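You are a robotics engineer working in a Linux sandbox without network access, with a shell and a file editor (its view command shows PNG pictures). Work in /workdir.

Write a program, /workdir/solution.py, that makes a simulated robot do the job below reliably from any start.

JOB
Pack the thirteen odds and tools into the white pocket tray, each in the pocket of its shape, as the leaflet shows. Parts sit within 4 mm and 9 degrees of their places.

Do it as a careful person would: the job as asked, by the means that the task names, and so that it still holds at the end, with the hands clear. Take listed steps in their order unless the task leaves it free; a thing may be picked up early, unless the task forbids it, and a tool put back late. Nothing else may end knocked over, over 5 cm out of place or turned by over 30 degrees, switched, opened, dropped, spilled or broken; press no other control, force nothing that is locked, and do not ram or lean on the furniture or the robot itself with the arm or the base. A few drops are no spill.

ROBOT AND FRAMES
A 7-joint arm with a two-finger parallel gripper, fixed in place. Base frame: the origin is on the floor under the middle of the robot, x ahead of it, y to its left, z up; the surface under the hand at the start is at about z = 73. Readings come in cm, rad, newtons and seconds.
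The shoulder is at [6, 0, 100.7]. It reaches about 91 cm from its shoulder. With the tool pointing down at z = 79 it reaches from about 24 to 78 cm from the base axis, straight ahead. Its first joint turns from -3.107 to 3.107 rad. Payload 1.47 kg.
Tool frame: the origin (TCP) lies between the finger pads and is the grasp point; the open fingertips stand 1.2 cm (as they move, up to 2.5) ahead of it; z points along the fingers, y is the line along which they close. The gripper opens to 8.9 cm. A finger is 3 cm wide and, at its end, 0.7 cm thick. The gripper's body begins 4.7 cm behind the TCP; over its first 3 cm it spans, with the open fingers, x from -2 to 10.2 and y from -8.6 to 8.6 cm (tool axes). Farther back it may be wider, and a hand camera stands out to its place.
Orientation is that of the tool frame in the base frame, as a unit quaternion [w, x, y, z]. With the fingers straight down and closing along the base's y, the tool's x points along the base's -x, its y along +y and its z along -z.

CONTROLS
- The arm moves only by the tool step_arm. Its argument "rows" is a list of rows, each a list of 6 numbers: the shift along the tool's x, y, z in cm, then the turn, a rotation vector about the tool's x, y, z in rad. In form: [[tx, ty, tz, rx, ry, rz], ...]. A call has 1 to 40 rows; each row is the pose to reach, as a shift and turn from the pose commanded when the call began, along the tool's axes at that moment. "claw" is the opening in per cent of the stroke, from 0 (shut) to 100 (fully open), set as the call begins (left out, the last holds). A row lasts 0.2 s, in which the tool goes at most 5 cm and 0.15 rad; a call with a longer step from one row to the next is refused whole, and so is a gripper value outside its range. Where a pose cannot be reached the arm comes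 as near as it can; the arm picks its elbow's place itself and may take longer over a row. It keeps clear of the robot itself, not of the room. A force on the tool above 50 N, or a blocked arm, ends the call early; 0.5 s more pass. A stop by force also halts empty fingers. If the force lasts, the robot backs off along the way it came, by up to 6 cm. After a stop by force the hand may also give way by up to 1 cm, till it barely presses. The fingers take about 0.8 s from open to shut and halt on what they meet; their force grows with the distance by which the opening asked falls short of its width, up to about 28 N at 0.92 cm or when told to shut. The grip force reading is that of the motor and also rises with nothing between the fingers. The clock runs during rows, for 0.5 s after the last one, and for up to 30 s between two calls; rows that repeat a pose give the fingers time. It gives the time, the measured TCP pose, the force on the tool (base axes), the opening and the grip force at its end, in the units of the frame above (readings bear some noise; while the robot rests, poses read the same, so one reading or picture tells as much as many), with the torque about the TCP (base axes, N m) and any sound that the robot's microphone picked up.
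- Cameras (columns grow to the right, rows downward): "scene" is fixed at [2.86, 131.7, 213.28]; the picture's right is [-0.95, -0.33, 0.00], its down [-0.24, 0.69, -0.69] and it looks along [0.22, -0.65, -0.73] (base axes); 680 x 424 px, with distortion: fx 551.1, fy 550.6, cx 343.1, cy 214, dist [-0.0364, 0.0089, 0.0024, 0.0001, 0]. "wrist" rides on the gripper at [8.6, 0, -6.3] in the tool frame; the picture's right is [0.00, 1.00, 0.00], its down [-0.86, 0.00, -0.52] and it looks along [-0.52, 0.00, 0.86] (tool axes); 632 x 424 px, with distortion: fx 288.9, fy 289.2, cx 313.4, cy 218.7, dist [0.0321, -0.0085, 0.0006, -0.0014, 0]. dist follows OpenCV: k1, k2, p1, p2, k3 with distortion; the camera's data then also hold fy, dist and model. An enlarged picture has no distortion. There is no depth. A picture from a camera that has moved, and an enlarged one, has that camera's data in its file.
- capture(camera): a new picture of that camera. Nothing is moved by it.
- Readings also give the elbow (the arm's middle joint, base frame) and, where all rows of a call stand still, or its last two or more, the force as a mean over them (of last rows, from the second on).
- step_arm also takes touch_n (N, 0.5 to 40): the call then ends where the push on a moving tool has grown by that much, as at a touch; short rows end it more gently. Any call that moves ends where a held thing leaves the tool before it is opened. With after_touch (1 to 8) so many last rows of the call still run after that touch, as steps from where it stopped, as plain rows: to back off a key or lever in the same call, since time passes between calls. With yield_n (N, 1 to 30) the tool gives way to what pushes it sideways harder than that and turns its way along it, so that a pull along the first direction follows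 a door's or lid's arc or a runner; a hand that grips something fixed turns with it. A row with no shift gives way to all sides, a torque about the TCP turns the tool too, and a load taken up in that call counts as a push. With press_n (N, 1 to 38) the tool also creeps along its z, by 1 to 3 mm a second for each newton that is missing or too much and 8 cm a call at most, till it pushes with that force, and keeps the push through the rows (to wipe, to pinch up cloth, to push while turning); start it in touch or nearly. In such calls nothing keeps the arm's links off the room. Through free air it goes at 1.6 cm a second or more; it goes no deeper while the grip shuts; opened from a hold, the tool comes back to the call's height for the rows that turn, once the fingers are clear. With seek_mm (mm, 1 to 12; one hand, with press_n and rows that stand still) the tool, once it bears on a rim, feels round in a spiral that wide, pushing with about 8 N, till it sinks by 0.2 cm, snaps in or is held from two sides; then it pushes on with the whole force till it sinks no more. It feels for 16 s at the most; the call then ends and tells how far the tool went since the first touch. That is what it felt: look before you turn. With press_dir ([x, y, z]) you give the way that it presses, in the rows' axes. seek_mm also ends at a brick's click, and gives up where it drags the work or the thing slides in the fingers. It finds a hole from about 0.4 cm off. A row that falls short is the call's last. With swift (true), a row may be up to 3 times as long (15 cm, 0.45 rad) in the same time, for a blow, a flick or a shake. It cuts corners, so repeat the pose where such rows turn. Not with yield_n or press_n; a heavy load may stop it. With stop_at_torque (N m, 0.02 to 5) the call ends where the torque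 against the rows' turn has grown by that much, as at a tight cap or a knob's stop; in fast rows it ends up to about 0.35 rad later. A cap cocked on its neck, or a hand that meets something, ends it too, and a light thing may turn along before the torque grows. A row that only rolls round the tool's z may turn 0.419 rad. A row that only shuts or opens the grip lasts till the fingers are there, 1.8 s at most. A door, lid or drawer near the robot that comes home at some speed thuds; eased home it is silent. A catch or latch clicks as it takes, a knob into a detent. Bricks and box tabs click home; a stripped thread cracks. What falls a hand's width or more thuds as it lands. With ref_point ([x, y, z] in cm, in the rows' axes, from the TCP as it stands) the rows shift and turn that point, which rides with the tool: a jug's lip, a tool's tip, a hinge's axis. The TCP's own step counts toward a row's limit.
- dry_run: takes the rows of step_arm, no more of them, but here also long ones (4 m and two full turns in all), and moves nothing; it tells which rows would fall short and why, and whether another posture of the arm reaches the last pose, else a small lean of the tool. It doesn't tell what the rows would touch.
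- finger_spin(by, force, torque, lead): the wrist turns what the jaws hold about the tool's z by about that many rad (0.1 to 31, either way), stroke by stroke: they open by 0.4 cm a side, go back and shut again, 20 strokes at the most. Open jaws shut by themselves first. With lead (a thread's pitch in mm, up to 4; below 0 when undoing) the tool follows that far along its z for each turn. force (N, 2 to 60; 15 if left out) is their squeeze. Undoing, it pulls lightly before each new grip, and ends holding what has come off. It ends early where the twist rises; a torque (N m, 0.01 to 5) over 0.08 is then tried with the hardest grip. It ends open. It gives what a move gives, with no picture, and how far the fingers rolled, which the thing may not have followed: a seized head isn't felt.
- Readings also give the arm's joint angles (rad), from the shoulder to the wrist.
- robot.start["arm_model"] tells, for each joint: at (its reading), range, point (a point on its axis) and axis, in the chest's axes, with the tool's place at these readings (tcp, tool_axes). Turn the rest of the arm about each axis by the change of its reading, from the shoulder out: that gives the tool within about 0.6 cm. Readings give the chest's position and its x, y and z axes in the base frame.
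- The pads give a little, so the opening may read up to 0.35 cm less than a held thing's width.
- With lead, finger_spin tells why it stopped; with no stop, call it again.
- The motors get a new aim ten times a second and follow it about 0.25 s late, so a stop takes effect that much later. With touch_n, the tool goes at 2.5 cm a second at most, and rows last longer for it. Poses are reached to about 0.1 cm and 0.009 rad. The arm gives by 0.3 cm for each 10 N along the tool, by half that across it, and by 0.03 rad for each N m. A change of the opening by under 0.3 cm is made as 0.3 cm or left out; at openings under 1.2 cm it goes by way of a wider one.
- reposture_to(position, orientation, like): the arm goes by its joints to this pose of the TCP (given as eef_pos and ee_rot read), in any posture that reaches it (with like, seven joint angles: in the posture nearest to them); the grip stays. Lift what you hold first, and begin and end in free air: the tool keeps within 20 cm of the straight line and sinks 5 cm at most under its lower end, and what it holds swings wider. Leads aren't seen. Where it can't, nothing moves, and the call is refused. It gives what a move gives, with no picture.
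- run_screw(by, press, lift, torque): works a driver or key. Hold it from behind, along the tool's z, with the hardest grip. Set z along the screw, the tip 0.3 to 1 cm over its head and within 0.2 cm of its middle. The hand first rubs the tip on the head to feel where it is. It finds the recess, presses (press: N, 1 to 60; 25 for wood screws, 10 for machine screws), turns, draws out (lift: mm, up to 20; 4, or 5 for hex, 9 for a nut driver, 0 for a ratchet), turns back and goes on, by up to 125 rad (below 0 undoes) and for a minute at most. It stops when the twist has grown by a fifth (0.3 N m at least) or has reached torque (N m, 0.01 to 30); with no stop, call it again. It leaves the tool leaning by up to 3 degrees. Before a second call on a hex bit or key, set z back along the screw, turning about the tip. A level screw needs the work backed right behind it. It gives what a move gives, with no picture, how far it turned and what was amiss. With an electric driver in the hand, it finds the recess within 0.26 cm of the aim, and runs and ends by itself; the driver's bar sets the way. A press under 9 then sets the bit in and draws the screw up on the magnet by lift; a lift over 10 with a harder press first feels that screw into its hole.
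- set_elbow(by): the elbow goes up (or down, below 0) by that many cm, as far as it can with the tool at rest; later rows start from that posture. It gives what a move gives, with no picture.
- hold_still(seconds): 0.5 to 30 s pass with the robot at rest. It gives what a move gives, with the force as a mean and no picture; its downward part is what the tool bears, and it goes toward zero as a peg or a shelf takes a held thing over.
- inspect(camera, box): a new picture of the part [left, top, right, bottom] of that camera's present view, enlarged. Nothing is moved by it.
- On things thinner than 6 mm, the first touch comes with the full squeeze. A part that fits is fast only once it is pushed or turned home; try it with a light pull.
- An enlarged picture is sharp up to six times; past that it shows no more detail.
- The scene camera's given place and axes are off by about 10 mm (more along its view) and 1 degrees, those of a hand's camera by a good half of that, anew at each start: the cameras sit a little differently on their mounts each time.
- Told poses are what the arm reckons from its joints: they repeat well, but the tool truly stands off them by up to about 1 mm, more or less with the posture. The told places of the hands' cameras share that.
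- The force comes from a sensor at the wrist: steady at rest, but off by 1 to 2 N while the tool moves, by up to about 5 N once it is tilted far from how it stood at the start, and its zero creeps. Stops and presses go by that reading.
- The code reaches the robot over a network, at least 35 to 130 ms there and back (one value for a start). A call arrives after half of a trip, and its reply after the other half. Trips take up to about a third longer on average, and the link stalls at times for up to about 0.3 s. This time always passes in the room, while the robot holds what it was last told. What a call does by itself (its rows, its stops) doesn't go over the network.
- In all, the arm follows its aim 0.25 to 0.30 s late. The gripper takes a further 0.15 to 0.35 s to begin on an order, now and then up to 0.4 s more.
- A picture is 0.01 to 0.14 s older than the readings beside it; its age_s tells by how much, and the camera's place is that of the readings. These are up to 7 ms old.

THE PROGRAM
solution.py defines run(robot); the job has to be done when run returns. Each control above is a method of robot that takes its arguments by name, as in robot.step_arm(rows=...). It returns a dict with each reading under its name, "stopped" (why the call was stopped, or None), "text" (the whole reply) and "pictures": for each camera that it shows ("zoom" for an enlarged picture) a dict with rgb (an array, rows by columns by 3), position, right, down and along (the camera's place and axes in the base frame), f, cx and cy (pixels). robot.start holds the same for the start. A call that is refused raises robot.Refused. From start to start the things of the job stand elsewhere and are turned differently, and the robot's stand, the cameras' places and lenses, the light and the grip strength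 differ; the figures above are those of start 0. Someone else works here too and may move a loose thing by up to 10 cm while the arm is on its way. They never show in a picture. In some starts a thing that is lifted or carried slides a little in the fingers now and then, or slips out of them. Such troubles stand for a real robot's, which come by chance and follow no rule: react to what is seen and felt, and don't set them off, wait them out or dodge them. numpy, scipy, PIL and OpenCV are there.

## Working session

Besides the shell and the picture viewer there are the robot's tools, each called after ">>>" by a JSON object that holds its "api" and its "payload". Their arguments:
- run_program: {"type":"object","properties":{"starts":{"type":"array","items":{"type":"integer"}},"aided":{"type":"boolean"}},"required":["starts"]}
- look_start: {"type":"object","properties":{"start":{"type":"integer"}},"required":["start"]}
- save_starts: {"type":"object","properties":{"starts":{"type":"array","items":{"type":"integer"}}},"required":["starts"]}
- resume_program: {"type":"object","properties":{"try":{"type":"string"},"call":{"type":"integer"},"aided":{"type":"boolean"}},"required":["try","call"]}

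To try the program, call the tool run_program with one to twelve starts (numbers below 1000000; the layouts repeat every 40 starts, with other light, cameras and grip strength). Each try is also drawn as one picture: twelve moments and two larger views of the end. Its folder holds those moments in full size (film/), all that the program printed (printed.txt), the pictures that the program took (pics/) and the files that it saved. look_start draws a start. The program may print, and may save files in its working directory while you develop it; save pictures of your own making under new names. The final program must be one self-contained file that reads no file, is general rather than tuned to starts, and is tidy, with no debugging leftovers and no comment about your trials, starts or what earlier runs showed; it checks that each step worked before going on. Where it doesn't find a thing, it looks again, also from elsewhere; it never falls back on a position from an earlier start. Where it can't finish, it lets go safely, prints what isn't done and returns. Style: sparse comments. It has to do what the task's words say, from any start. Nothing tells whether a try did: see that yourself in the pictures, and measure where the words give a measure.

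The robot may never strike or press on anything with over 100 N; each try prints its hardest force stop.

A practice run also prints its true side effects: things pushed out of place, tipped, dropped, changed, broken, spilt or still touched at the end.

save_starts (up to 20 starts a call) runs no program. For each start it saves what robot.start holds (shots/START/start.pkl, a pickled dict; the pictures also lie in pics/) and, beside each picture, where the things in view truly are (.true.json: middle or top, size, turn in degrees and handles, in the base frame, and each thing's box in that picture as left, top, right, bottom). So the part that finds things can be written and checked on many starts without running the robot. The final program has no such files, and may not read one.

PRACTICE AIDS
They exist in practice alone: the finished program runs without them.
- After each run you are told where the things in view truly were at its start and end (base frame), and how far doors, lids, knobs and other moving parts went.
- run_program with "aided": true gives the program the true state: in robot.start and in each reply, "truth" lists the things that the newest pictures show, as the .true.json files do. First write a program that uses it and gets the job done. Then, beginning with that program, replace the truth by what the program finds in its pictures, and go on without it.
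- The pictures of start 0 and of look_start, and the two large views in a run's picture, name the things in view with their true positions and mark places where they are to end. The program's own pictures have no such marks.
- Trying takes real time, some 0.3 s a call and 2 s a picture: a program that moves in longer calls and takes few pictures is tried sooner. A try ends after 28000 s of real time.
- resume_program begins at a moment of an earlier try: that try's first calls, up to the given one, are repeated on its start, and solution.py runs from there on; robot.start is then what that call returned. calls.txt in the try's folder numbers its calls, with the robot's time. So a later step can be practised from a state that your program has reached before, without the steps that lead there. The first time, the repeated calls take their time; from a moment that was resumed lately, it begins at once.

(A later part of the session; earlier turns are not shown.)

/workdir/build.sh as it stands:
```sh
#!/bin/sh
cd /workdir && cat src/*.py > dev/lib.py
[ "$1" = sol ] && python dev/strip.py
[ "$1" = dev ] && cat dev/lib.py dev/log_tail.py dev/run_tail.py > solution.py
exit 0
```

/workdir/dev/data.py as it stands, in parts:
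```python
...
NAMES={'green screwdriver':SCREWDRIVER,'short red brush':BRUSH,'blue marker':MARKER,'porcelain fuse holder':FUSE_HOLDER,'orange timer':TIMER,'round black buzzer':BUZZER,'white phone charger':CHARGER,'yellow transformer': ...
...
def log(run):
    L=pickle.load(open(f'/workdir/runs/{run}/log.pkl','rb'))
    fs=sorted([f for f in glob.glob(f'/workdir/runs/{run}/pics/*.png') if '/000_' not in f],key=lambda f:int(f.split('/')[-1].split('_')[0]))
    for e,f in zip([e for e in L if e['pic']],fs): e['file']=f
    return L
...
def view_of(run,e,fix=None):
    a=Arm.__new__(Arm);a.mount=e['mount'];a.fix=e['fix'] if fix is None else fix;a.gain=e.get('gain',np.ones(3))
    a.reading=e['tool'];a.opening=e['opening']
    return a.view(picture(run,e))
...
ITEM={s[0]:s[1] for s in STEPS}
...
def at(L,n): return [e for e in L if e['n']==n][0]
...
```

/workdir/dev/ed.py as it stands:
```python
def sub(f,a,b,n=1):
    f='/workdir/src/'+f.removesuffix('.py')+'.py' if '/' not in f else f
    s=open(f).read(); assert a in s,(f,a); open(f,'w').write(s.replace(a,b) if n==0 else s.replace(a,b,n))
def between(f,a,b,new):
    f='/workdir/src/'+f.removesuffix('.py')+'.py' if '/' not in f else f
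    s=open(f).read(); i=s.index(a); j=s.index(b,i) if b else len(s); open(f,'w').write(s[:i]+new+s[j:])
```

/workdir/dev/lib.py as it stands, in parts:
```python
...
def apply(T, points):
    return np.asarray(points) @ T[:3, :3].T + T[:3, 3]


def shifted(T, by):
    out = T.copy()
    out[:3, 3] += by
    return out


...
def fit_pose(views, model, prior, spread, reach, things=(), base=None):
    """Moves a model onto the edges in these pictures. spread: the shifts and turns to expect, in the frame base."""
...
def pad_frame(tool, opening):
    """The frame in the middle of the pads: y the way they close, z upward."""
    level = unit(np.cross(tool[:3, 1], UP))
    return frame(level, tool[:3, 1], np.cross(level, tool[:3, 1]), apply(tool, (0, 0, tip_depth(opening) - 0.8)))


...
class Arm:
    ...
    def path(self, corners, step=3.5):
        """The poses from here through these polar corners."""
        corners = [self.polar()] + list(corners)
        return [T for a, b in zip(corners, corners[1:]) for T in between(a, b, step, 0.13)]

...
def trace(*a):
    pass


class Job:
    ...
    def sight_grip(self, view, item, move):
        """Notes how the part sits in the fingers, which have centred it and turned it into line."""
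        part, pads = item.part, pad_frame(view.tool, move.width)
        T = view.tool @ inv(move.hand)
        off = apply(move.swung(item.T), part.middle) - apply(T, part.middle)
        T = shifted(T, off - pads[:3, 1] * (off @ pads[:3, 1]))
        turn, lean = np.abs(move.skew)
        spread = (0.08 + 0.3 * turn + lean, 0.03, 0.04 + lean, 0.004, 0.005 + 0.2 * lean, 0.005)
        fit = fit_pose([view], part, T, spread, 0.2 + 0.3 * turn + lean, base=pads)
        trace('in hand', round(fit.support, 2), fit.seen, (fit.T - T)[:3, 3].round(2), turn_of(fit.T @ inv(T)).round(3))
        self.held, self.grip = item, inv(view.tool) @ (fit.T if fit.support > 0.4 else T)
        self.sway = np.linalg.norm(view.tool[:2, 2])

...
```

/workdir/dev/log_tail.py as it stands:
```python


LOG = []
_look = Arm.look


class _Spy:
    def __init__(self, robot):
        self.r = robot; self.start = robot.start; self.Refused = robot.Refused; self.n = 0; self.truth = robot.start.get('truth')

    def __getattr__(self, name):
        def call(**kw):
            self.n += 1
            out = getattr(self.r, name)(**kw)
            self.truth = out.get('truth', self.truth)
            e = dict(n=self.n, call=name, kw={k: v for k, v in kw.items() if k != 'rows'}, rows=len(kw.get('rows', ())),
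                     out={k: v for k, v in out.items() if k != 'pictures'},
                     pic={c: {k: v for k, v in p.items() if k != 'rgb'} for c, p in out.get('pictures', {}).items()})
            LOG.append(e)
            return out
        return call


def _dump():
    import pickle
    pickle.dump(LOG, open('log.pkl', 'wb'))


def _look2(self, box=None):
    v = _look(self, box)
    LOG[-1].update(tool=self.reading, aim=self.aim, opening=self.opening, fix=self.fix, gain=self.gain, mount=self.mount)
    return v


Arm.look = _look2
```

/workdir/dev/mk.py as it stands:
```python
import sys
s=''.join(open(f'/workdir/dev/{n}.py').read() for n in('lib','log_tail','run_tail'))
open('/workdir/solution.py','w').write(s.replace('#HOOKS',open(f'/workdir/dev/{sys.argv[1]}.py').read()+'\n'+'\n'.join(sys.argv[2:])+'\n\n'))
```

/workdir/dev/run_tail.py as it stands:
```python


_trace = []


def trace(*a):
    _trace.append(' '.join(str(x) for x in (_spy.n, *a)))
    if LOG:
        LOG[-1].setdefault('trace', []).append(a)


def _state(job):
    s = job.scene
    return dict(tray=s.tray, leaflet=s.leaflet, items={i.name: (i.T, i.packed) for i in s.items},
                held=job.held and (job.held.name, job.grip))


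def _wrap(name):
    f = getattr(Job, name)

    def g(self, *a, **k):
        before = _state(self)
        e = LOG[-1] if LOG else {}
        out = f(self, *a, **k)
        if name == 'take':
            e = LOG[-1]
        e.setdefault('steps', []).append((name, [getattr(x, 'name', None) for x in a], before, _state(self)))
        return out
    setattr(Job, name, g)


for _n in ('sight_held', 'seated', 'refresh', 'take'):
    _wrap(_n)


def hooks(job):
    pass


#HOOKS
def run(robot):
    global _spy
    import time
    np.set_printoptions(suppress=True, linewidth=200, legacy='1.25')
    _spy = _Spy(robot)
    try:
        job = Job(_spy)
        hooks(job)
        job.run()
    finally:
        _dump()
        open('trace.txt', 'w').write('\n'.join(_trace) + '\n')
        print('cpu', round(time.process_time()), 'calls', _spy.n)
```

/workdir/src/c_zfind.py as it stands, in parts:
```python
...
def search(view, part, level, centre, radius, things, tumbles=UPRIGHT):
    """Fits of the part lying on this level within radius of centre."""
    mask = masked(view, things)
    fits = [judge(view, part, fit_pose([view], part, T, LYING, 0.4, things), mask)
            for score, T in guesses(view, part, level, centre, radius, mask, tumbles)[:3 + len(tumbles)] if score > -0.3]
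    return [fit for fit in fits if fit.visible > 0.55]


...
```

View /tmp/b.png

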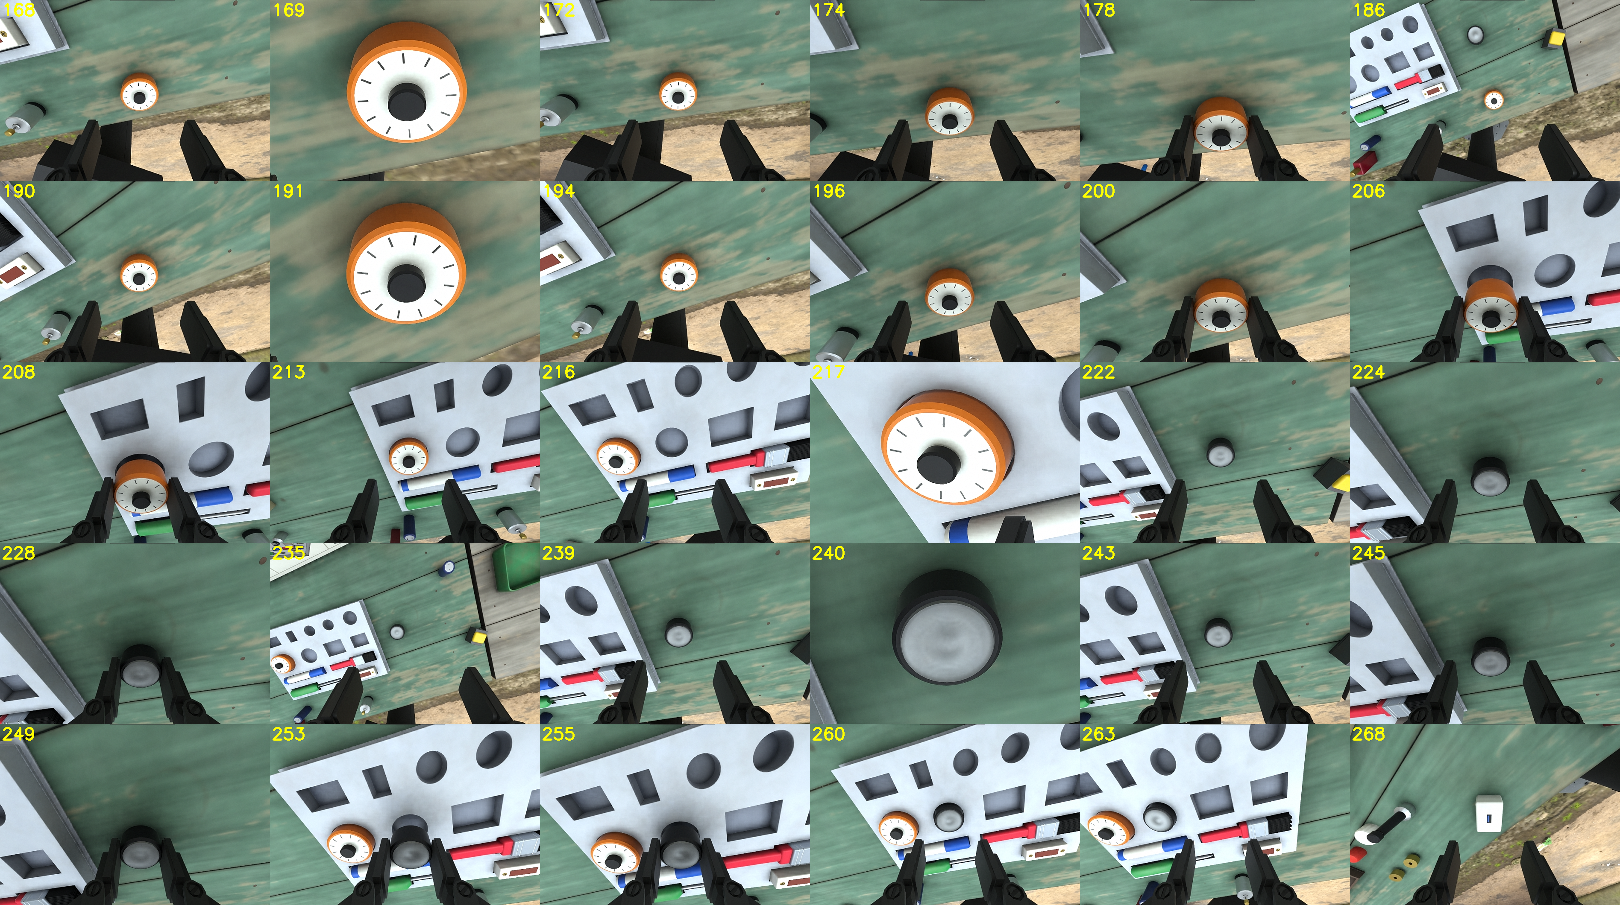

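View /tmp/a.png

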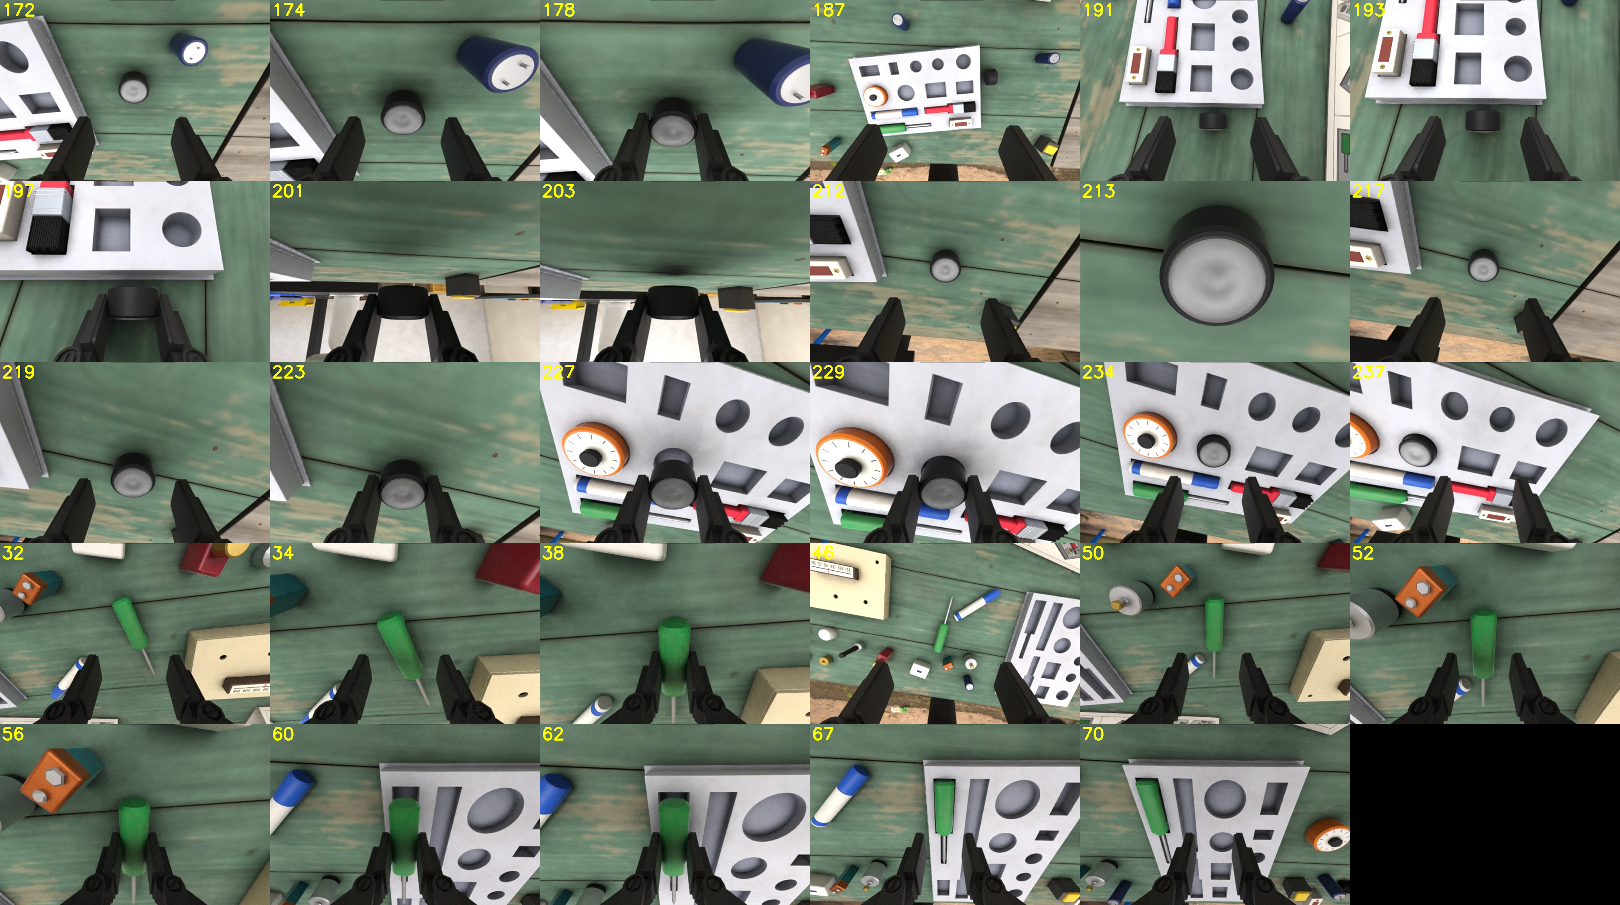

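```bash
cd /workdir; cat > dev/x_two.py <<'E'


def hooks(job):
    job.inspect = lambda: None
    pack = job.pack
    job.pack = lambda it: pack(it) if it in job.scene.items[:2] else None
E
./build.sh && python dev/mk.py x_two
```

```text
(no output)
```

>>> {"api": "run_program", "payload": {"starts": [352], "aided": true}}

```text
start 352: the program ran to its end; ended at 231 s after 140 calls; force stops 0; side effects: none; picture: runs/065_start352/film.png
truly, at the start (base frame, cm): white pocket tray middle [48.1, 33.7, 74.1], turned -52.0 degrees; green screwdriver middle [30.5, 63.7, 74.2], turned 66.0 degrees; short red brush middle [82.5, 25.4, 73.9], turned 99.0 degrees; blue marker middle [39.2, 57.3, 74.0], turned -94.0 degrees; porcelain fuse holder middle [69.4, 5.4, 74.2], turned -13.0 degrees; orange timer middle [62.7, 12.8, 74.5], turned -43.0 degrees; round black buzzer middle [54.8, 10.7, 74.0], turned 14.0 degrees; white phone charger middle [14.4, 40.2, 74.4], turned -143.0 degrees; yellow transformer middle [59.2, 3.7, 74.8], turned -103.0 degrees; dark red scent bottle middle [23.8, 42.0, 76.4], turned 75.0 degrees; teal block battery middle [32.2, 26.3, 75.4], turned -62.0 degrees; tall blue capacitor middle [25.3, 52.6, 75.1], turned -93.0 degrees; tall blue capacitor middle [45.4, 9.6, 75.1], turned 46.0 degrees; round silver motor middle [34.2, 18.9, 75.6], turned 96.0 degrees
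truly, at the end (base frame, cm): white pocket tray middle [48.6, 34.2, 74.1], turned -50.0 degrees; green screwdriver middle [38.4, 33.5, 75.1], turned -50.0 degrees; short red brush middle [50.0, 26.2, 75.3], turned -50.0 degrees; blue marker middle [39.2, 57.3, 74.0], turned -94.0 degrees; porcelain fuse holder middle [69.4, 5.4, 74.2], turned -13.0 degrees; orange timer middle [62.7, 12.8, 74.5], turned -43.0 degrees; round black buzzer middle [54.8, 10.7, 74.0], turned 14.0 degrees; white phone charger middle [14.4, 40.2, 74.4], turned -143.0 degrees; yellow transformer middle [59.2, 3.7, 74.8], turned -103.0 degrees; dark red scent bottle middle [23.8, 42.0, 76.4], turned 75.0 degrees; teal block battery middle [32.2, 26.3, 75.4], turned -62.0 degrees; tall blue capacitor middle [25.3, 52.6, 75.1], turned -93.0 degrees; tall blue capacitor middle [45.4, 9.6, 75.1], turned 46.0 degrees; round silver motor middle [34.2, 18.9, 75.6], turned 96.0 degrees; leaflet middle [66.6, 59.2, 86.3], turned -54.0 degrees
Not done: marker, fuse holder, timer, buzzer, charger, transformer, bottle, battery, first capacitor, second capacitor, motor
cpu 40 calls 140
```

```bash
cd /workdir && awk '$1>=52' runs/065_start352/trace.txt | cut -c1-190; python - <<'E'
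import sys; sys.path.insert(0,'/workdir/dev')
from data import *
L=log('065_start352')
for e in L:
    if e['n']>=55 and e['call']=='capture':
        tt=e['out'].get('truth') or ()
        t=[t for t in tt if 'brush' in t['name']]; tr=[t for t in tt if 'tray' in t['name']]
        print(e['n'],t and (t[0]['centre'],t[0]['yaw'],t[0]['tilt']),tr and (tr[0]['centre'],tr[0]['yaw']), e['opening'])
E
```

```text
54 seated screwdriver 0.79 [-0.18  0.04  0.05]
56 move brush True 13.2 (-0.7, 0) [ 0.34 79.88 76.38  0.49 -0.6   0.68] [ 0.51 50.59 77.91 -0.77 -0.12 -1.41]
59 sight brush (0.75, 0.76, 1.0, array([-0.04, -0.12,  0.05]))
61 sight brush (0.65, 0.76, 0.89, array([ 0.03, -0.02,  0.02]))
63 down True [0.04 0.06 0.  ]
64 gripped 4.37 2.6
68 move brush True 13.5 (-0.7, 0) [ 0.34 79.51 76.2   0.66 -0.79  0.69] [ 0.52 50.52 77.67 -1.02 -0.16 -1.42]
71 sight brush (0.74, 0.76, 0.91, array([-0.68,  0.63, -0.05]))
73 sight brush (0.64, 0.71, 0.83, array([ 0.01, -0.01,  0.04]))
75 down True [-0.    0.03  0.03]
76 gripped 2.64 2.6
77 in hand 0.2 121 [0.2  0.26 0.  ] [-0.001 -0.001  0.002]
77 inward brush [-8.  0.  0.]
83 held 0.18
83   slid 0.34 [ 0.21 -0.   -1.03] [-0.     0.003  0.001]
83 line up 0.32 0.95
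85 held 0.35
85 line up 0.11 0.94
87 lowered 0.02 False to seat -0.1 [ 0.06 -0.05]
93 seated brush 0.19 [-0.11  0.03  0.01]
97 found brush 0.82 [50.3 24.7 75.6] [ 0.1 -0.4  0.9]
97 no move brush [50.  24.4 74.8] [ 0.08 -0.35  0.93]
103 sight brush (0.63, 0.64, 1.0, array([-0.  , -0.04,  0.03]))
103 no move brush [50.  24.4 74.8] [ 0.09 -0.4   0.91]
105 drag brush [3.2 1.3 0. ]
112 found brush 0.85 [51.  24.9 75.8] [0. 0. 1.]
113 move brush True 2.8 (0, 0) [ 0.47 51.89 78.45  0.   -0.01 -1.28] [ 0.51 51.59 77.89  0.01  0.   -1.37]
119 sight brush (0.8, 0.82, 1.0, array([-0.04,  0.06,  0.1 ]))
122 sight brush (0.75, 0.78, 1.0, array([-0.05,  0.  ,  0.01]))
124 down True [0.01 0.04 0.04]
125 gripped 2.6 2.6
126 in hand 0.71 166 [-0.    0.02  0.  ] [ 0.002  0.001 -0.002]
130 held 0.73
130 line up 0.04 0.95
132 held 0.71
132 line up 0.07 0.94
134 lowered 0.17 False to seat -0.1 [0.   0.03]
140 seated brush 0.73 [-0.07  0.04 -0.02]
59 ([82.5, 25.4, 73.9], 99.0, 0) ([48.1, 33.7, 74.1], -52.0) 8.37
61 ([82.5, 25.4, 73.9], 99.0, 0) ([48.1, 33.7, 74.1], -52.0) 8.37
71 ([81.8, 25.9, 73.9], 99.0, 0) ([48.1, 33.7, 74.1], -52.0) 8.28
73 ([81.8, 25.9, 73.9], 99.0, 0) ([48.1, 33.7, 74.1], -52.0) 8.28
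77 ([80.5, 27.4, 73.9], 61.0, 0) ([48.1, 33.7, 74.1], -52.0) 2.64
83 ([50.0, 24.8, 78.1], -49.0, 1) ([48.1, 33.7, 74.1], -52.0) 2.64
85 ([50.2, 24.6, 77.6], -50.0, 1) ([48.1, 33.7, 74.1], -52.0) 2.64
90 ([50.2, 24.6, 75.5], -50.0, 4) ([48.1, 33.7, 74.1], -52.0) 3.6
93 ([50.2, 24.6, 75.5], -50.0, 4) ([48.1, 33.7, 74.1], -52.0) 3.6
97 ([50.2, 24.6, 75.5], -50.0, 4) ([48.1, 33.7, 74.1], -52.0) 8.87
100 ([50.2, 24.6, 75.5], -50.0, 4) ([48.1, 33.7, 74.1], -52.0) 8.87
103 ([50.2, 24.6, 75.5], -50.0, 4) ([48.1, 33.7, 74.1], -52.0) 8.87
112 ([51.0, 24.9, 75.9], -46.0, 1) ([48.6, 34.2, 74.1], -50.0) 8.87
116 ([51.0, 24.9, 75.9], -46.0, 1) ([48.6, 34.2, 74.1], -50.0) 4.99
119 ([51.0, 24.9, 75.9], -46.0, 1) ([48.6, 34.2, 74.1], -50.0) 4.99
122 ([51.0, 24.9, 75.9], -46.0, 1) ([48.6, 34.2, 74.1], -50.0) 4.99
126 ([51.0, 24.9, 75.9], -46.0, 1) ([48.6, 34.2, 74.1], -50.0) 2.6
130 ([50.1, 26.1, 77.9], -50.0, 1) ([48.6, 34.2, 74.1], -50.0) 2.6
132 ([50.1, 26.2, 76.3], -50.0, 1) ([48.6, 34.2, 74.1], -50.0) 2.6
137 ([50.0, 26.2, 75.3], -50.0, 0) ([48.6, 34.2, 74.1], -50.0) 3.6
140 ([50.0, 26.2, 75.3], -50.0, 0) ([48.6, 34.2, 74.1], -50.0) 3.6
```

```bash
cd /workdir && python - <<'E'
import glob,re,numpy as np
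rows=[]
for f in sorted(glob.glob('runs/0[3-6]*/trace.txt')):
    mv=None
    for l in open(f):
        w=l.split()
        if len(w)>2 and w[1]=='move': mv=l
        if ' in hand ' in l and mv:
            sk=re.search(r'\((-?[\d.]+), (-?[\d.]+)\)',mv).groups()
            rows.append((f.split('/')[1],int(w[0]),' '.join(mv.split()[2:4]),tuple(map(float,sk)),float(w[3]),w[4]))
print(len(rows),np.histogram([r[4] for r in rows],np.arange(0,1.01,.1))[0])
sk=[r for r in rows if r[3][0]]
print('skewed',len(sk))
for r in sk: print(r)
print('low')
for r in rows:
    if r[4]<0.36 and not r[3][0]: print(r)
E
cat dev/t_held.py | head -50
```

```text
1481 [  1   0   3   4  16  48 178 307 493 431]
skewed 23
('032_start72', 61, 'brush True', (-0.7, 0.0), 0.22, '151')
('033_start103', 61, 'brush True', (0.35, 0.0), 0.64, '165')
('033_start121', 38, 'screwdriver True', (0.35, 0.0), 0.64, '169')
('038_start130', 71, 'brush True', (-0.35, 0.0), 0.74, '168')
('038_start132', 61, 'brush True', (0.35, 0.0), 0.75, '158')
('038_start132', 85, 'marker True', (-0.35, 0.0), 0.89, '193')
('039_start143', 61, 'brush True', (0.35, 0.0), 0.74, '141')
('040_start72', 73, 'brush True', (-0.7, 0.0), 0.35, '113')
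('041_start103', 61, 'brush True', (0.35, 0.0), 0.64, '163')
('041_start72', 61, 'brush True', (-0.7, 0.0), 0.51, '151')
('042_start72', 71, 'brush True', (-0.7, 0.0), 0.39, '143')
('043_start121', 38, 'screwdriver True', (0.35, 0.0), 0.68, '166')
('044_start303', 63, 'brush True', (0.35, 0.0), 0.66, '167')
('049_start36', 65, 'brush True', (-0.35, 0.0), 0.46, '182')
('049_start5', 38, 'screwdriver True', (-0.35, 0.0), 0.61, '153')
('052_start216', 64, 'brush True', (-0.35, 0.0), 0.84, '149')
('052_start236', 65, 'brush True', (-0.35, 0.0), 0.43, '177')
('055_start340', 90, 'marker True', (0.35, 0.0), 0.78, '184')
('056_start216', 65, 'brush True', (-0.35, 0.0), 0.71, '151')
('056_start340', 90, 'marker True', (0.35, 0.0), 0.87, '180')
('057_start216', 65, 'brush True', (-0.35, 0.0), 0.75, '149')
('057_start340', 125, 'marker True', (0.35, 0.0), 0.88, '185')
('065_start352', 77, 'brush True', (-0.7, 0.0), 0.2, '121')
low
('041_start103', 174, 'fuse holder', (0.0, 0.0), 0.02, '98')
('042_start72', 161, 'fuse holder', (0.0, 0.0), 0.35, '250')
('043_start65', 341, 'transformer False', (0.0, 0.0), 0.2, '82')
('043_start74', 338, 'transformer False', (0.0, 0.0), 0.34, '109')
"""replay in-hand estimation on logged runs, compare with truth"""
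import sys; sys.path.insert(0,'/workdir/dev')
from data import *
import lib
from types import SimpleNamespace as NS
lines=[]
lib.trace=lambda *a: lines.append(' '.join(map(str,a)))
errs={}
for r in sys.argv[1:]:
    L=log(r);job=Job.__new__(Job)
    for e in L:
        for st in e.get('steps',()):
            if st[0] in('take','sight_held') and st[3]['held'] and 'mount' in e:
                name,grip=st[3]['held'];P=ITEM[name];w=view_of(r,e);job.arm=NS(opening=e['opening']);lines.clear()
                ts=[t for t in e['out']['truth'] if NAMES.get(t['name']) is P]
                if st[0]=='take':
                    T=st[2]['items'][name][0];item=NS(part=P,T=T)
                    # the planned hand: square to the part, centred
                    hand=inv(T)@w.tool;y=hand[:3,1]
                    if P.kind=='block': y=np.eye(3)[np.abs(y).argmax()]*np.sign(y[np.abs(y).argmax()])
                    elif P.kind=='rod': y=np.array([0,np.sign(y[1]),0])
                    skew=np.arccos(min(1,y@hand[:3,1]))
                    z=unit(hand[:3,2]-y*(hand[:3,2]@y));o=hand[:3,3]-y*((hand[:3,3]-P.body.mean(1))@y)
                    mv=Move(frame(np.cross(y,z),y,z,o),e['opening'],(0,0))
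                    if skew>.1: job.held,job.grip,job.sway=item,grip,np.linalg.norm(w.tool[:2,2])
                    else: job.sight_grip(w,item,mv)
                else: job.sight_held(w)
                if not ts: continue
                mid=apply(w.tool@job.grip,P.middle)
                t=min(ts,key=lambda t:np.linalg.norm(t['centre']-mid))
                err=(mid-t['centre'])@pad_frame(w.tool,2)[:3,:3];old=(apply(w.tool@grip,P.middle)-t['centre'])@pad_frame(w.tool,2)[:3,:3]
                errs.setdefault(name,[]).append(np.r_[err,old,float(lines[0].split()[2 if st[0]=='take' else 1]) if lines else np.nan])
                if len(lines)>1 or np.linalg.norm(err)>.3: print(r[-1],e['n'],name,'err',err.round(2),'|'.join(lines))
for k,v in errs.items(): v=np.array(v);print(k,len(v),'rms new/old',np.sqrt((v[:,:6]**2).mean(0)).round(2),'support',np.nanpercentile(v[:,6],[0,20,50]))
```

```bash
cd /workdir && cat > dev/t_skew.py <<'E'
import sys,re; sys.path.insert(0,'/workdir/dev')
from data import *
for f in sorted(glob.glob('/workdir/runs/0[3-6]*/trace.txt')):
    run=f.split('/')[-2]; mv=None; todo=[]
    for l in open(f):
        w=l.split()
        if len(w)>2 and w[1]=='move': mv=l
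        if ' in hand ' in l and mv:
            sk=tuple(map(float,re.search(r'\((-?[\d.]+), (-?[\d.]+)\)',mv).groups()))
            if sk[0] or float(w[3])<0.42: todo.append((int(w[0]),sk,float(w[3])))
    if not todo: continue
    try: L=log(run)
    except Exception as x: print(run,x); continue
    for n,sk,sup in todo:
        e=at(L,n); st=[s for s in e['steps'] if s[0]=='take'][0]; name,grip=st[3]['held']; P=ITEM[name]
        v=view_of(run,e); T=v.tool@grip; pads=pad_frame(v.tool,e['opening'])
        t=[t for t in e['out'].get('truth') or () if NAMES.get(t['name']) is P]
        err=lambda T:((apply(T,P.middle)-t[0]['centre'])@pads[:3,:3]).round(2) if t else None
        turn,lean=np.abs(sk); spread=(0.08+0.3*turn+lean,0.03,0.04+lean,0.004,0.005+0.2*lean,0.005)
        out=[]
        for by in (0,-0.7,0.7,-1.4,1.4,-2.1,2.1):
            f=fit_pose([v],P,shifted(T,by*pads[:3,0]),spread,0.2+0.3*turn+lean,base=pads); out.append((round(f.support,2),by,f.T))
        b=max(out,key=lambda o:o[0])
        print(run,n,name,sk,sup,'err',err(T),'| best',b[:2],err(b[2]),[o[0] for o in out])
E
./build.sh; python dev/t_skew.py
```

```text
032_start72 61 brush (-0.7, 0.0) 0.22 err [ 1.29 -0.15 -0.1 ] | best (0.59, -1.4) [-0.1  -0.14 -0.13] [0.22, 0.33, 0.31, 0.59, 0.22, 0.27, 0.11]
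033_start103 61 brush (0.35, 0.0) 0.64 err [ 0.34  0.03 -0.14] | best (0.65, 0) [ 0.32  0.03 -0.1 ] [0.65, 0.5, 0.48, 0.34, 0.38, 0.42, 0.33]
033_start121 38 screwdriver (0.35, 0.0) 0.64 err [-0.21 -0.16  0.12] | best (0.68, 0) [-0.24 -0.16  0.15] [0.68, 0.3, 0.29, 0.29, 0.25, 0.24, 0.08]
038_start130 71 brush (-0.35, 0.0) 0.74 err [ 0.19  0.08 -0.04] | best (0.73, 0) [ 0.17  0.08 -0.01] [0.73, 0.45, 0.57, 0.32, 0.3, 0.24, 0.41]
038_start130 247 buzzer (0.0, 0.0) 0.4 err [ 0.05 -0.05 -0.1 ] | best (0.41, 0) [ 0.05 -0.05 -0.08] [0.41, 0.01, 0.02, 0.0, 0.02, 0.05, 0.22]
038_start132 61 brush (0.35, 0.0) 0.75 err [ 0.11  0.1  -0.08] | best (0.75, 0) [ 0.1   0.1  -0.06] [0.75, 0.41, 0.57, 0.27, 0.3, 0.23, 0.45]
038_start132 85 marker (-0.35, 0.0) 0.89 err [ 0.05  0.04 -0.11] | best (0.9, 0) [ 0.05  0.04 -0.1 ] [0.9, 0.89, 0.67, 0.35, 0.51, 0.19, 0.35]
038_start150 653 buzzer (0.0, 0.0) 0.4 err [ 0.04  0.08 -0.24] | best (0.43, 0) [ 0.04  0.08 -0.26] [0.43, 0.02, 0.0, 0.02, 0.0, 0.17, 0.28]
039_start143 61 brush (0.35, 0.0) 0.74 err [ 0.2   0.02 -0.11] | best (0.75, 0) [ 0.19  0.03 -0.1 ] [0.75, 0.58, 0.48, 0.37, 0.4, 0.46, 0.36]
040_start72 73 brush (-0.7, 0.0) 0.35 err [ 1.36 -0.15 -0.04] | best (0.59, -1.4) [-0.07 -0.13 -0.03] [0.35, 0.56, 0.28, 0.59, 0.25, 0.15, 0.13]
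041_start103 61 brush (0.35, 0.0) 0.64 err [ 0.3   0.05 -0.12] | best (0.65, 0) [ 0.29  0.06 -0.09] [0.65, 0.51, 0.47, 0.34, 0.39, 0.42, 0.33]
041_start103 174 fuse holder (0.0, 0.0) 0.02 err [-0.18 -0.1  -1.17] | best (0.41, 0.7) [ 0.72 -0.11 -1.13] [0.03, 0.15, 0.41, 0.25, 0.28, 0.21, 0.0]
041_start72 61 brush (-0.7, 0.0) 0.51 err [ 0.5  -0.11 -0.02] | best (0.63, -0.7) [-0.08 -0.11 -0.02] [0.49, 0.63, 0.27, 0.28, 0.21, 0.28, 0.2]
042_start72 71 brush (-0.7, 0.0) 0.39 err [ 0.67 -0.06 -0.03] | best (0.6, -0.7) [-0.14 -0.02 -0.02] [0.4, 0.6, 0.22, 0.28, 0.3, 0.28, 0.2]
042_start72 161 fuse holder (0.0, 0.0) 0.35 err [ 0.09 -0.02  0.09] | best (0.35, 0) [ 0.07 -0.    0.12] [0.35, 0.04, 0.02, 0.05, 0.03, 0.06, 0.18]
043_start121 38 screwdriver (0.35, 0.0) 0.68 err [-0.27 -0.24  0.14] | best (0.71, 0) [-0.3  -0.24  0.19] [0.71, 0.3, 0.27, 0.27, 0.23, 0.23, 0.11]
043_start65 341 transformer (0.0, 0.0) 0.2 err [ 0.03 -0.04 -0.04] | best (0.6, 0.7) [ 0.84 -0.03 -0.03] [0.2, 0.08, 0.6, 0.03, 0.15, 0.2, 0.09]
043_start74 338 transformer (0.0, 0.0) 0.34 err [ 0.08  0.05 -0.22] | best (0.34, 0) [ 0.12  0.05 -0.22] [0.34, 0.32, 0.04, 0.0, 0.0, 0.0, 0.0]
044_start303 63 brush (0.35, 0.0) 0.66 err [ 0.11  0.11 -0.17] | best (0.64, 0) [ 0.09  0.12 -0.14] [0.64, 0.47, 0.42, 0.4, 0.33, 0.4, 0.29]
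049_start36 65 brush (-0.35, 0.0) 0.46 err [0.41 0.05 0.02] | best (0.7, 0) [0.05 0.06 0.06] [0.7, 0.51, 0.41, 0.33, 0.32, 0.32, 0.31]
049_start5 38 screwdriver (-0.35, 0.0) 0.61 err [0.07 0.11 0.02] | best (0.69, -0.7) [0.02 0.13 0.06] [0.68, 0.69, 0.47, 0.11, 0.32, 0.12, 0.23]
052_start216 64 brush (-0.35, 0.0) 0.84 err [ 0.07  0.06 -0.13] | best (0.84, 0) [ 0.06  0.06 -0.13] [0.84, 0.51, 0.47, 0.49, 0.4, 0.47, 0.3]
052_start236 65 brush (-0.35, 0.0) 0.43 err [ 0.49 -0.02 -0.24] | best (0.75, 0) [ 0.19 -0.01 -0.28] [0.75, 0.48, 0.42, 0.26, 0.3, 0.36, 0.3]
055_start340 90 marker (0.35, 0.0) 0.78 err [ 0.13  0.14 -0.14] | best (0.88, 0) [ 0.13  0.11 -0.13] [0.88, 0.39, 0.26, 0.33, 0.18, 0.3, 0.08]
056_start216 65 brush (-0.35, 0.0) 0.71 err [ 0.27 -0.02 -0.09] | best (0.71, 0) [ 0.26 -0.02 -0.08] [0.71, 0.63, 0.49, 0.43, 0.36, 0.44, 0.3]
056_start340 90 marker (0.35, 0.0) 0.87 err [ 0.15  0.11 -0.09] | best (0.87, 0) [ 0.15  0.11 -0.09] [0.87, 0.4, 0.26, 0.31, 0.17, 0.25, 0.19]
057_start216 65 brush (-0.35, 0.0) 0.75 err [ 0.25 -0.01 -0.09] | best (0.75, 0) [ 0.25 -0.01 -0.09] [0.75, 0.62, 0.56, 0.43, 0.37, 0.46, 0.35]
057_start340 125 marker (0.35, 0.0) 0.88 err [ 0.07  0.15 -0.1 ] | best (0.9, 0) [ 0.07  0.14 -0.11] [0.9, 0.43, 0.25, 0.28, 0.19, 0.32, 0.18]
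063_start358 108 buzzer (0.0, 0.0) 0.4 err [ 0.19 -0.08 -0.15] | best (0.4, 0) [ 0.19 -0.08 -0.14] [0.4, 0.02, 0.0, 0.01, 0.0, 0.13, 0.25]
065_start352 77 brush (-0.7, 0.0) 0.2 err [ 1.16 -0.02 -0.1 ] | best (0.4, -0.7) [ 0.33  0.02 -0.1 ] [0.2, 0.4, 0.37, 0.4, 0.32, 0.2, 0.14]
```

```bash
cd /workdir && python - <<'E'
import sys; sys.path.insert(0,'dev')
from ed import *
sub('f_job','''        fit = fit_pose([view], part, T, spread, 0.2 + 0.3 * turn + lean, base=pads)
        trace('in hand\'''','''        reach = 0.2 + 0.3 * turn + lean
        if turn:  # a part that is swung into line also slides along the pads
            T = max((fit_pose([view], part, shifted(T, by * pads[:3, 0]), spread, reach, base=pads)
                     for by in np.linspace(-3 * turn, 3 * turn, 13)), key=lambda fit: fit.support).T
        fit = fit_pose([view], part, T, spread, reach, base=pads)
        trace('in hand\'''')
s=open('dev/t_skew.py').read()
s=s.replace("for by in (0,-0.7,0.7,-1.4,1.4,-2.1,2.1):","if not turn: continue\n        for by in np.linspace(-3*turn,3*turn,13):")
s=s.replace("        print(run,n,name","        f=fit_pose([v],P,b[2],spread,0.2+0.3*turn+lean,base=pads); b=(round(f.support,2),round(b[1],2),f.T)\n        print(run,n,name").replace(",[o[0] for o in out])",")")
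open('dev/t_skew.py','w').write(s)
E
./build.sh; python dev/t_skew.py
```

```text
032_start72 61 brush (-0.7, 0.0) 0.22 err [ 1.29 -0.15 -0.1 ] | best (0.61, np.float64(-1.75)) [-0.1  -0.13 -0.15]
033_start103 61 brush (0.35, 0.0) 0.64 err [ 0.34  0.03 -0.14] | best (0.72, np.float64(-0.35)) [ 0.18  0.03 -0.1 ]
033_start121 38 screwdriver (0.35, 0.0) 0.64 err [-0.21 -0.16  0.12] | best (0.68, np.float64(-0.35)) [-0.25 -0.16  0.19]
038_start130 71 brush (-0.35, 0.0) 0.74 err [ 0.19  0.08 -0.04] | best (0.74, np.float64(0.17)) [ 0.16  0.08 -0.01]
038_start132 61 brush (0.35, 0.0) 0.75 err [ 0.11  0.1  -0.08] | best (0.76, np.float64(0.17)) [ 0.1   0.1  -0.05]
038_start132 85 marker (-0.35, 0.0) 0.89 err [ 0.05  0.04 -0.11] | best (0.9, np.float64(-0.52)) [ 0.05  0.04 -0.1 ]
039_start143 61 brush (0.35, 0.0) 0.74 err [ 0.2   0.02 -0.11] | best (0.74, np.float64(0.0)) [ 0.19  0.03 -0.08]
040_start72 73 brush (-0.7, 0.0) 0.35 err [ 1.36 -0.15 -0.04] | best (0.67, np.float64(-1.05)) [-0.06 -0.12 -0.02]
041_start103 61 brush (0.35, 0.0) 0.64 err [ 0.3   0.05 -0.12] | best (0.72, np.float64(-0.35)) [ 0.14  0.06 -0.08]
041_start72 61 brush (-0.7, 0.0) 0.51 err [ 0.5  -0.11 -0.02] | best (0.61, np.float64(-1.05)) [-0.08 -0.11 -0.02]
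042_start72 71 brush (-0.7, 0.0) 0.39 err [ 0.67 -0.06 -0.03] | best (0.6, np.float64(-1.05)) [-0.14 -0.02 -0.02]
043_start121 38 screwdriver (0.35, 0.0) 0.68 err [-0.27 -0.24  0.14] | best (0.71, np.float64(-0.35)) [-0.32 -0.25  0.2 ]
044_start303 63 brush (0.35, 0.0) 0.66 err [ 0.11  0.11 -0.17] | best (0.64, np.float64(-0.18)) [ 0.08  0.12 -0.11]
049_start36 65 brush (-0.35, 0.0) 0.46 err [0.41 0.05 0.02] | best (0.7, np.float64(-0.52)) [0.04 0.06 0.08]
049_start5 38 screwdriver (-0.35, 0.0) 0.61 err [0.07 0.11 0.02] | best (0.73, np.float64(-0.7)) [0.02 0.14 0.09]
052_start216 64 brush (-0.35, 0.0) 0.84 err [ 0.07  0.06 -0.13] | best (0.85, np.float64(-0.18)) [ 0.06  0.06 -0.12]
052_start236 65 brush (-0.35, 0.0) 0.43 err [ 0.49 -0.02 -0.24] | best (0.74, np.float64(-0.52)) [ 0.19 -0.01 -0.31]
055_start340 90 marker (0.35, 0.0) 0.78 err [ 0.13  0.14 -0.14] | best (0.89, np.float64(-0.35)) [ 0.13  0.1  -0.14]
056_start216 65 brush (-0.35, 0.0) 0.71 err [ 0.27 -0.02 -0.09] | best (0.71, np.float64(0.0)) [ 0.26 -0.02 -0.08]
056_start340 90 marker (0.35, 0.0) 0.87 err [ 0.15  0.11 -0.09] | best (0.88, np.float64(0.35)) [ 0.16  0.11 -0.1 ]
057_start216 65 brush (-0.35, 0.0) 0.75 err [ 0.25 -0.01 -0.09] | best (0.75, np.float64(0.17)) [ 0.25 -0.01 -0.09]
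057_start340 125 marker (0.35, 0.0) 0.88 err [ 0.07  0.15 -0.1 ] | best (0.91, np.float64(-0.35)) [ 0.07  0.14 -0.11]
065_start352 77 brush (-0.7, 0.0) 0.2 err [ 1.16 -0.02 -0.1 ] | best (0.44, np.float64(-1.75)) [-0.19 -0.06 -0.1 ]
```

```bash
cd /workdir; python dev/mk.py x_two
```

```text
(no output)
```

>>> {"api": "run_program", "payload": {"starts": [352,72], "aided": true}}

```text
start 352: the program ran to its end; ended at 158 s after 97 calls; force stops 0; side effects: none; picture: runs/066_start352/film.png
truly, at the start (base frame, cm): white pocket tray middle [48.1, 33.7, 74.1], turned -52.0 degrees; green screwdriver middle [30.5, 63.7, 74.2], turned 66.0 degrees; short red brush middle [82.5, 25.4, 73.9], turned 99.0 degrees; blue marker middle [39.2, 57.3, 74.0], turned -94.0 degrees; porcelain fuse holder middle [69.4, 5.4, 74.2], turned -13.0 degrees; orange timer middle [62.7, 12.8, 74.5], turned -43.0 degrees; round black buzzer middle [54.8, 10.7, 74.0], turned 14.0 degrees; white phone charger middle [14.4, 40.2, 74.4], turned -143.0 degrees; yellow transformer middle [59.2, 3.7, 74.8], turned -103.0 degrees; dark red scent bottle middle [23.8, 42.0, 76.4], turned 75.0 degrees; teal block battery middle [32.2, 26.3, 75.4], turned -62.0 degrees; tall blue capacitor middle [25.3, 52.6, 75.1], turned -93.0 degrees; tall blue capacitor middle [45.4, 9.6, 75.1], turned 46.0 degrees; round silver motor middle [34.2, 18.9, 75.6], turned 96.0 degrees
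truly, at the end (base frame, cm): white pocket tray middle [48.1, 33.7, 74.1], turned -52.0 degrees; green screwdriver middle [37.8, 33.4, 75.1], turned -52.0 degrees; short red brush middle [49.2, 25.9, 75.3], turned -52.0 degrees; blue marker middle [39.2, 57.3, 74.0], turned -94.0 degrees; porcelain fuse holder middle [69.4, 5.4, 74.2], turned -13.0 degrees; orange timer middle [62.7, 12.8, 74.5], turned -43.0 degrees; round black buzzer middle [54.8, 10.7, 74.0], turned 14.0 degrees; white phone charger middle [14.4, 40.2, 74.4], turned -143.0 degrees; yellow transformer middle [59.2, 3.7, 74.8], turned -103.0 degrees; dark red scent bottle middle [23.8, 42.0, 76.4], turned 75.0 degrees; teal block battery middle [32.2, 26.3, 75.4], turned -62.0 degrees; tall blue capacitor middle [25.3, 52.6, 75.1], turned -93.0 degrees; tall blue capacitor middle [45.4, 9.6, 75.1], turned 46.0 degrees; round silver motor middle [34.2, 18.9, 75.6], turned 96.0 degrees; leaflet middle [66.6, 59.2, 86.3], turned -54.0 degrees
Not done: marker, fuse holder, timer, buzzer, charger, transformer, bottle, battery, first capacitor, second capacitor, motor
cpu 26 calls 97

start 72: the program ran to its end; ended at 135 s after 81 calls; force stops 0; side effects: none; picture: runs/066_start72/film.png
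truly, at the start (base frame, cm): white pocket tray middle [48.1, 33.7, 74.1], turned -52.0 degrees; green screwdriver middle [30.5, 63.7, 74.2], turned 66.0 degrees; short red brush middle [82.5, 25.4, 73.9], turned 99.0 degrees; blue marker middle [39.2, 57.3, 74.0], turned -94.0 degrees; porcelain fuse holder middle [69.4, 5.4, 74.2], turned -13.0 degrees; orange timer middle [62.7, 12.8, 74.5], turned -43.0 degrees; round black buzzer middle [54.8, 10.7, 74.0], turned 14.0 degrees; white phone charger middle [14.4, 40.2, 74.4], turned -143.0 degrees; yellow transformer middle [59.2, 3.7, 74.8], turned -103.0 degrees; dark red scent bottle middle [23.8, 42.0, 76.4], turned 75.0 degrees; teal block battery middle [32.2, 26.3, 75.4], turned -62.0 degrees; tall blue capacitor middle [25.3, 52.6, 75.1], turned -93.0 degrees; tall blue capacitor middle [45.4, 9.6, 75.1], turned 46.0 degrees; round silver motor middle [34.2, 18.9, 75.6], turned 96.0 degrees
truly, at the end (base frame, cm): white pocket tray middle [48.1, 33.7, 74.1], turned -52.0 degrees; green screwdriver middle [37.9, 33.4, 75.1], turned -51.0 degrees; short red brush middle [49.3, 25.8, 75.3], turned -53.0 degrees; blue marker middle [39.2, 57.3, 74.0], turned -94.0 degrees; porcelain fuse holder middle [69.4, 5.4, 74.2], turned -13.0 degrees; orange timer middle [62.7, 12.8, 74.5], turned -43.0 degrees; round black buzzer middle [54.8, 10.7, 74.0], turned 14.0 degrees; white phone charger middle [14.4, 40.2, 74.4], turned -143.0 degrees; yellow transformer middle [59.2, 3.7, 74.8], turned -103.0 degrees; dark red scent bottle middle [23.8, 42.0, 76.4], turned 75.0 degrees; teal block battery middle [32.2, 26.3, 75.4], turned -62.0 degrees; tall blue capacitor middle [25.3, 52.6, 75.1], turned -93.0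 degrees; tall blue capacitor middle [45.4, 9.6, 75.1], turned 46.0 degrees; round silver motor middle [34.2, 18.9, 75.6], turned 96.0 degrees; leaflet middle [66.6, 59.2, 86.3], turned -54.0 degrees
Not done: marker, fuse holder, timer, buzzer, charger, transformer, bottle, battery, first capacitor, second capacitor, motor
cpu 26 calls 81
```

```bash
cd /workdir && for r in runs/066_*; do awk '$1>=55' $r/trace.txt | grep -E "gripped|in hand|lowered|seated|drag" | cut -c1-120; echo; done
./build.sh sol; cp solution.py dev/sol_067.py; rm -rf /tmp/src_v16; cp -r src /tmp/src_v16
grep -c trace solution.py; awk 'length>122' solution.py | wc -l; python -c "import ast;ast.parse(open('solution.py').read())"; grep -nE "open\(|pickle|truth|\bstart [0-9]" solution.py; diff dev/sol_062.py solution.py; cat dev/ends.py; tail -2 dev/ends.txt | cut -c1-200
```

```text
64 gripped 4.4 2.6
79 gripped 2.6 2.6
80 in hand 0.57 130 [ 0.04 -0.02  0.01] [-0.001 -0.001  0.018]
90 lowered 0.23 True to seat 0.24 [-0.06 -0.07]
97 seated brush 0.68 [-0.11  0.13 -0.04]

64 gripped 2.64 2.6
65 in hand 0.56 171 [ 0.02 -0.01 -0.01] [-0.001 -0.     0.012]
75 lowered -0.05 False to seat 0.18 [0.05 0.02]
81 seated brush 0.69 [-0.02  0.05  0.05]

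2245 lines; longest 122
0
0
864c864
<     if contrast(best) > 0.19:
---
>     if contrast(best) > 0.16:
1227c1227
<         """Takes up a new sighting. While the part hasn't moved, it keeps its own among the poses that look alike."""
---
>         """Takes up a new sighting. While the part has hardly moved, it keeps its own among the poses that look alike."""
1232c1232,1233
<             if np.linalg.norm((same - self.T)[:3, 3]) < 0.5 and angle_between(same, self.T) < 0.2:
---
>             slack = 3 if abs(self.T[2, 2]) < 0.5 else 1
>             if np.linalg.norm((same - self.T)[:3, 3]) < 0.5 * slack and angle_between(same, self.T) < 0.2 * slack:
1842a1844,1856
>     def look_along(self, item):
>         """Looks at an end of a part that has fallen on its side, since from above its top and bottom are alike."""
>         for side in (1, -1):
>             if item.ends_read or abs(item.T[2, 2]) > 0.5:
>                 return
>             middle, axis = apply(item.T, item.part.middle), unit(item.T[:3, 2] * (1, 1, 0))
>             axis = axis * side * np.copysign(1, axis @ (middle - SHOULDER))
>             tool = self.above(frame(axis, np.cross(axis, UP), -UP, middle + 3 * axis), STROKE, self.scene.table + 8.5)
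>             if posture_cost(tool) < np.inf and self.travel(tool, STROKE):
>                 view = self.look()
>                 if self.refresh([view]):
>                     self.look_closely(item, view)
> 
1898a1913
>         self.look_along(item)
1988c2003,2007
<         fit = fit_pose([view], part, T, spread, 0.2 + 0.3 * turn + lean, base=pads)
---
>         reach = 0.2 + 0.3 * turn + lean
>         if turn:  # a part that is swung into line also slides along the pads
>             T = max((fit_pose([view], part, shifted(T, by * pads[:3, 0]), spread, reach, base=pads)
>                      for by in np.linspace(-3 * turn, 3 * turn, 13)), key=lambda fit: fit.support).T
>         fit = fit_pose([view], part, T, spread, reach, base=pads)
import sys; sys.path.insert(0,'/workdir/dev')
from data import *
Z=[75.1,75.3,75.3,75.2,75.6,75.2,75.4,75.7,77.0,76.0,75.7,75.7,76.2]
for line in open('/workdir/dev/ends.txt'):
    s,rest=line.split(' ',1); rows=np.array([[float(v) for v in r.split()] for r in rest.split('|')])
    T=pose((*rows[0,:2],73),(0,0,np.radians(rows[0,3]))); P=rows[1:]
    if apply(inv(T),P[10,:3])[0]>2.6: P[[10,11]]=P[[11,10]]
    D=[];A=[]
    for (name,part,x,y,turn),p,z in zip(STEPS,P,Z):
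        l=apply(inv(T),p[:3]); D.append((np.linalg.norm([l[0]-x,l[1]-y,p[2]-z]),name))
        n=part.repeats or part.turns
        A.append((abs(np.degrees(wrap(np.radians(p[3]-rows[0,3])-turn,2*PI/n))) if n else 0,name))
    print(s,'worst %.2f cm (%s)'%max(D),'worst %.0f deg (%s)'%max(A))
360 45.4 17.7 74.1 -90|37.2 23.8 75.1 -90|41.4 10.9 75.3 -90|41.5 25.2 75.3 -90|37.2 8.3 75.2 90|46.6 28.5 75.6 -91|46.6 21.2 75.2 -176|46.5 13.8 75.4 -91|46.5 6.5 75.7 -90|52.8 28.8 77.0 90|52.8 22.7
361 58.4 -20.0 74.1 -178|64.0 -11.6 75.1 -178|51.3 -16.1 75.3 -178|65.7 -15.8 75.3 -178|48.7 -12.1 75.2 -178|69.3 -20.8 75.6 152|62.0 -21.0 75.2 -179|54.6 -21.3 75.4 -178|47.4 -21.6 75.7 2|69.7 -26.9 
```

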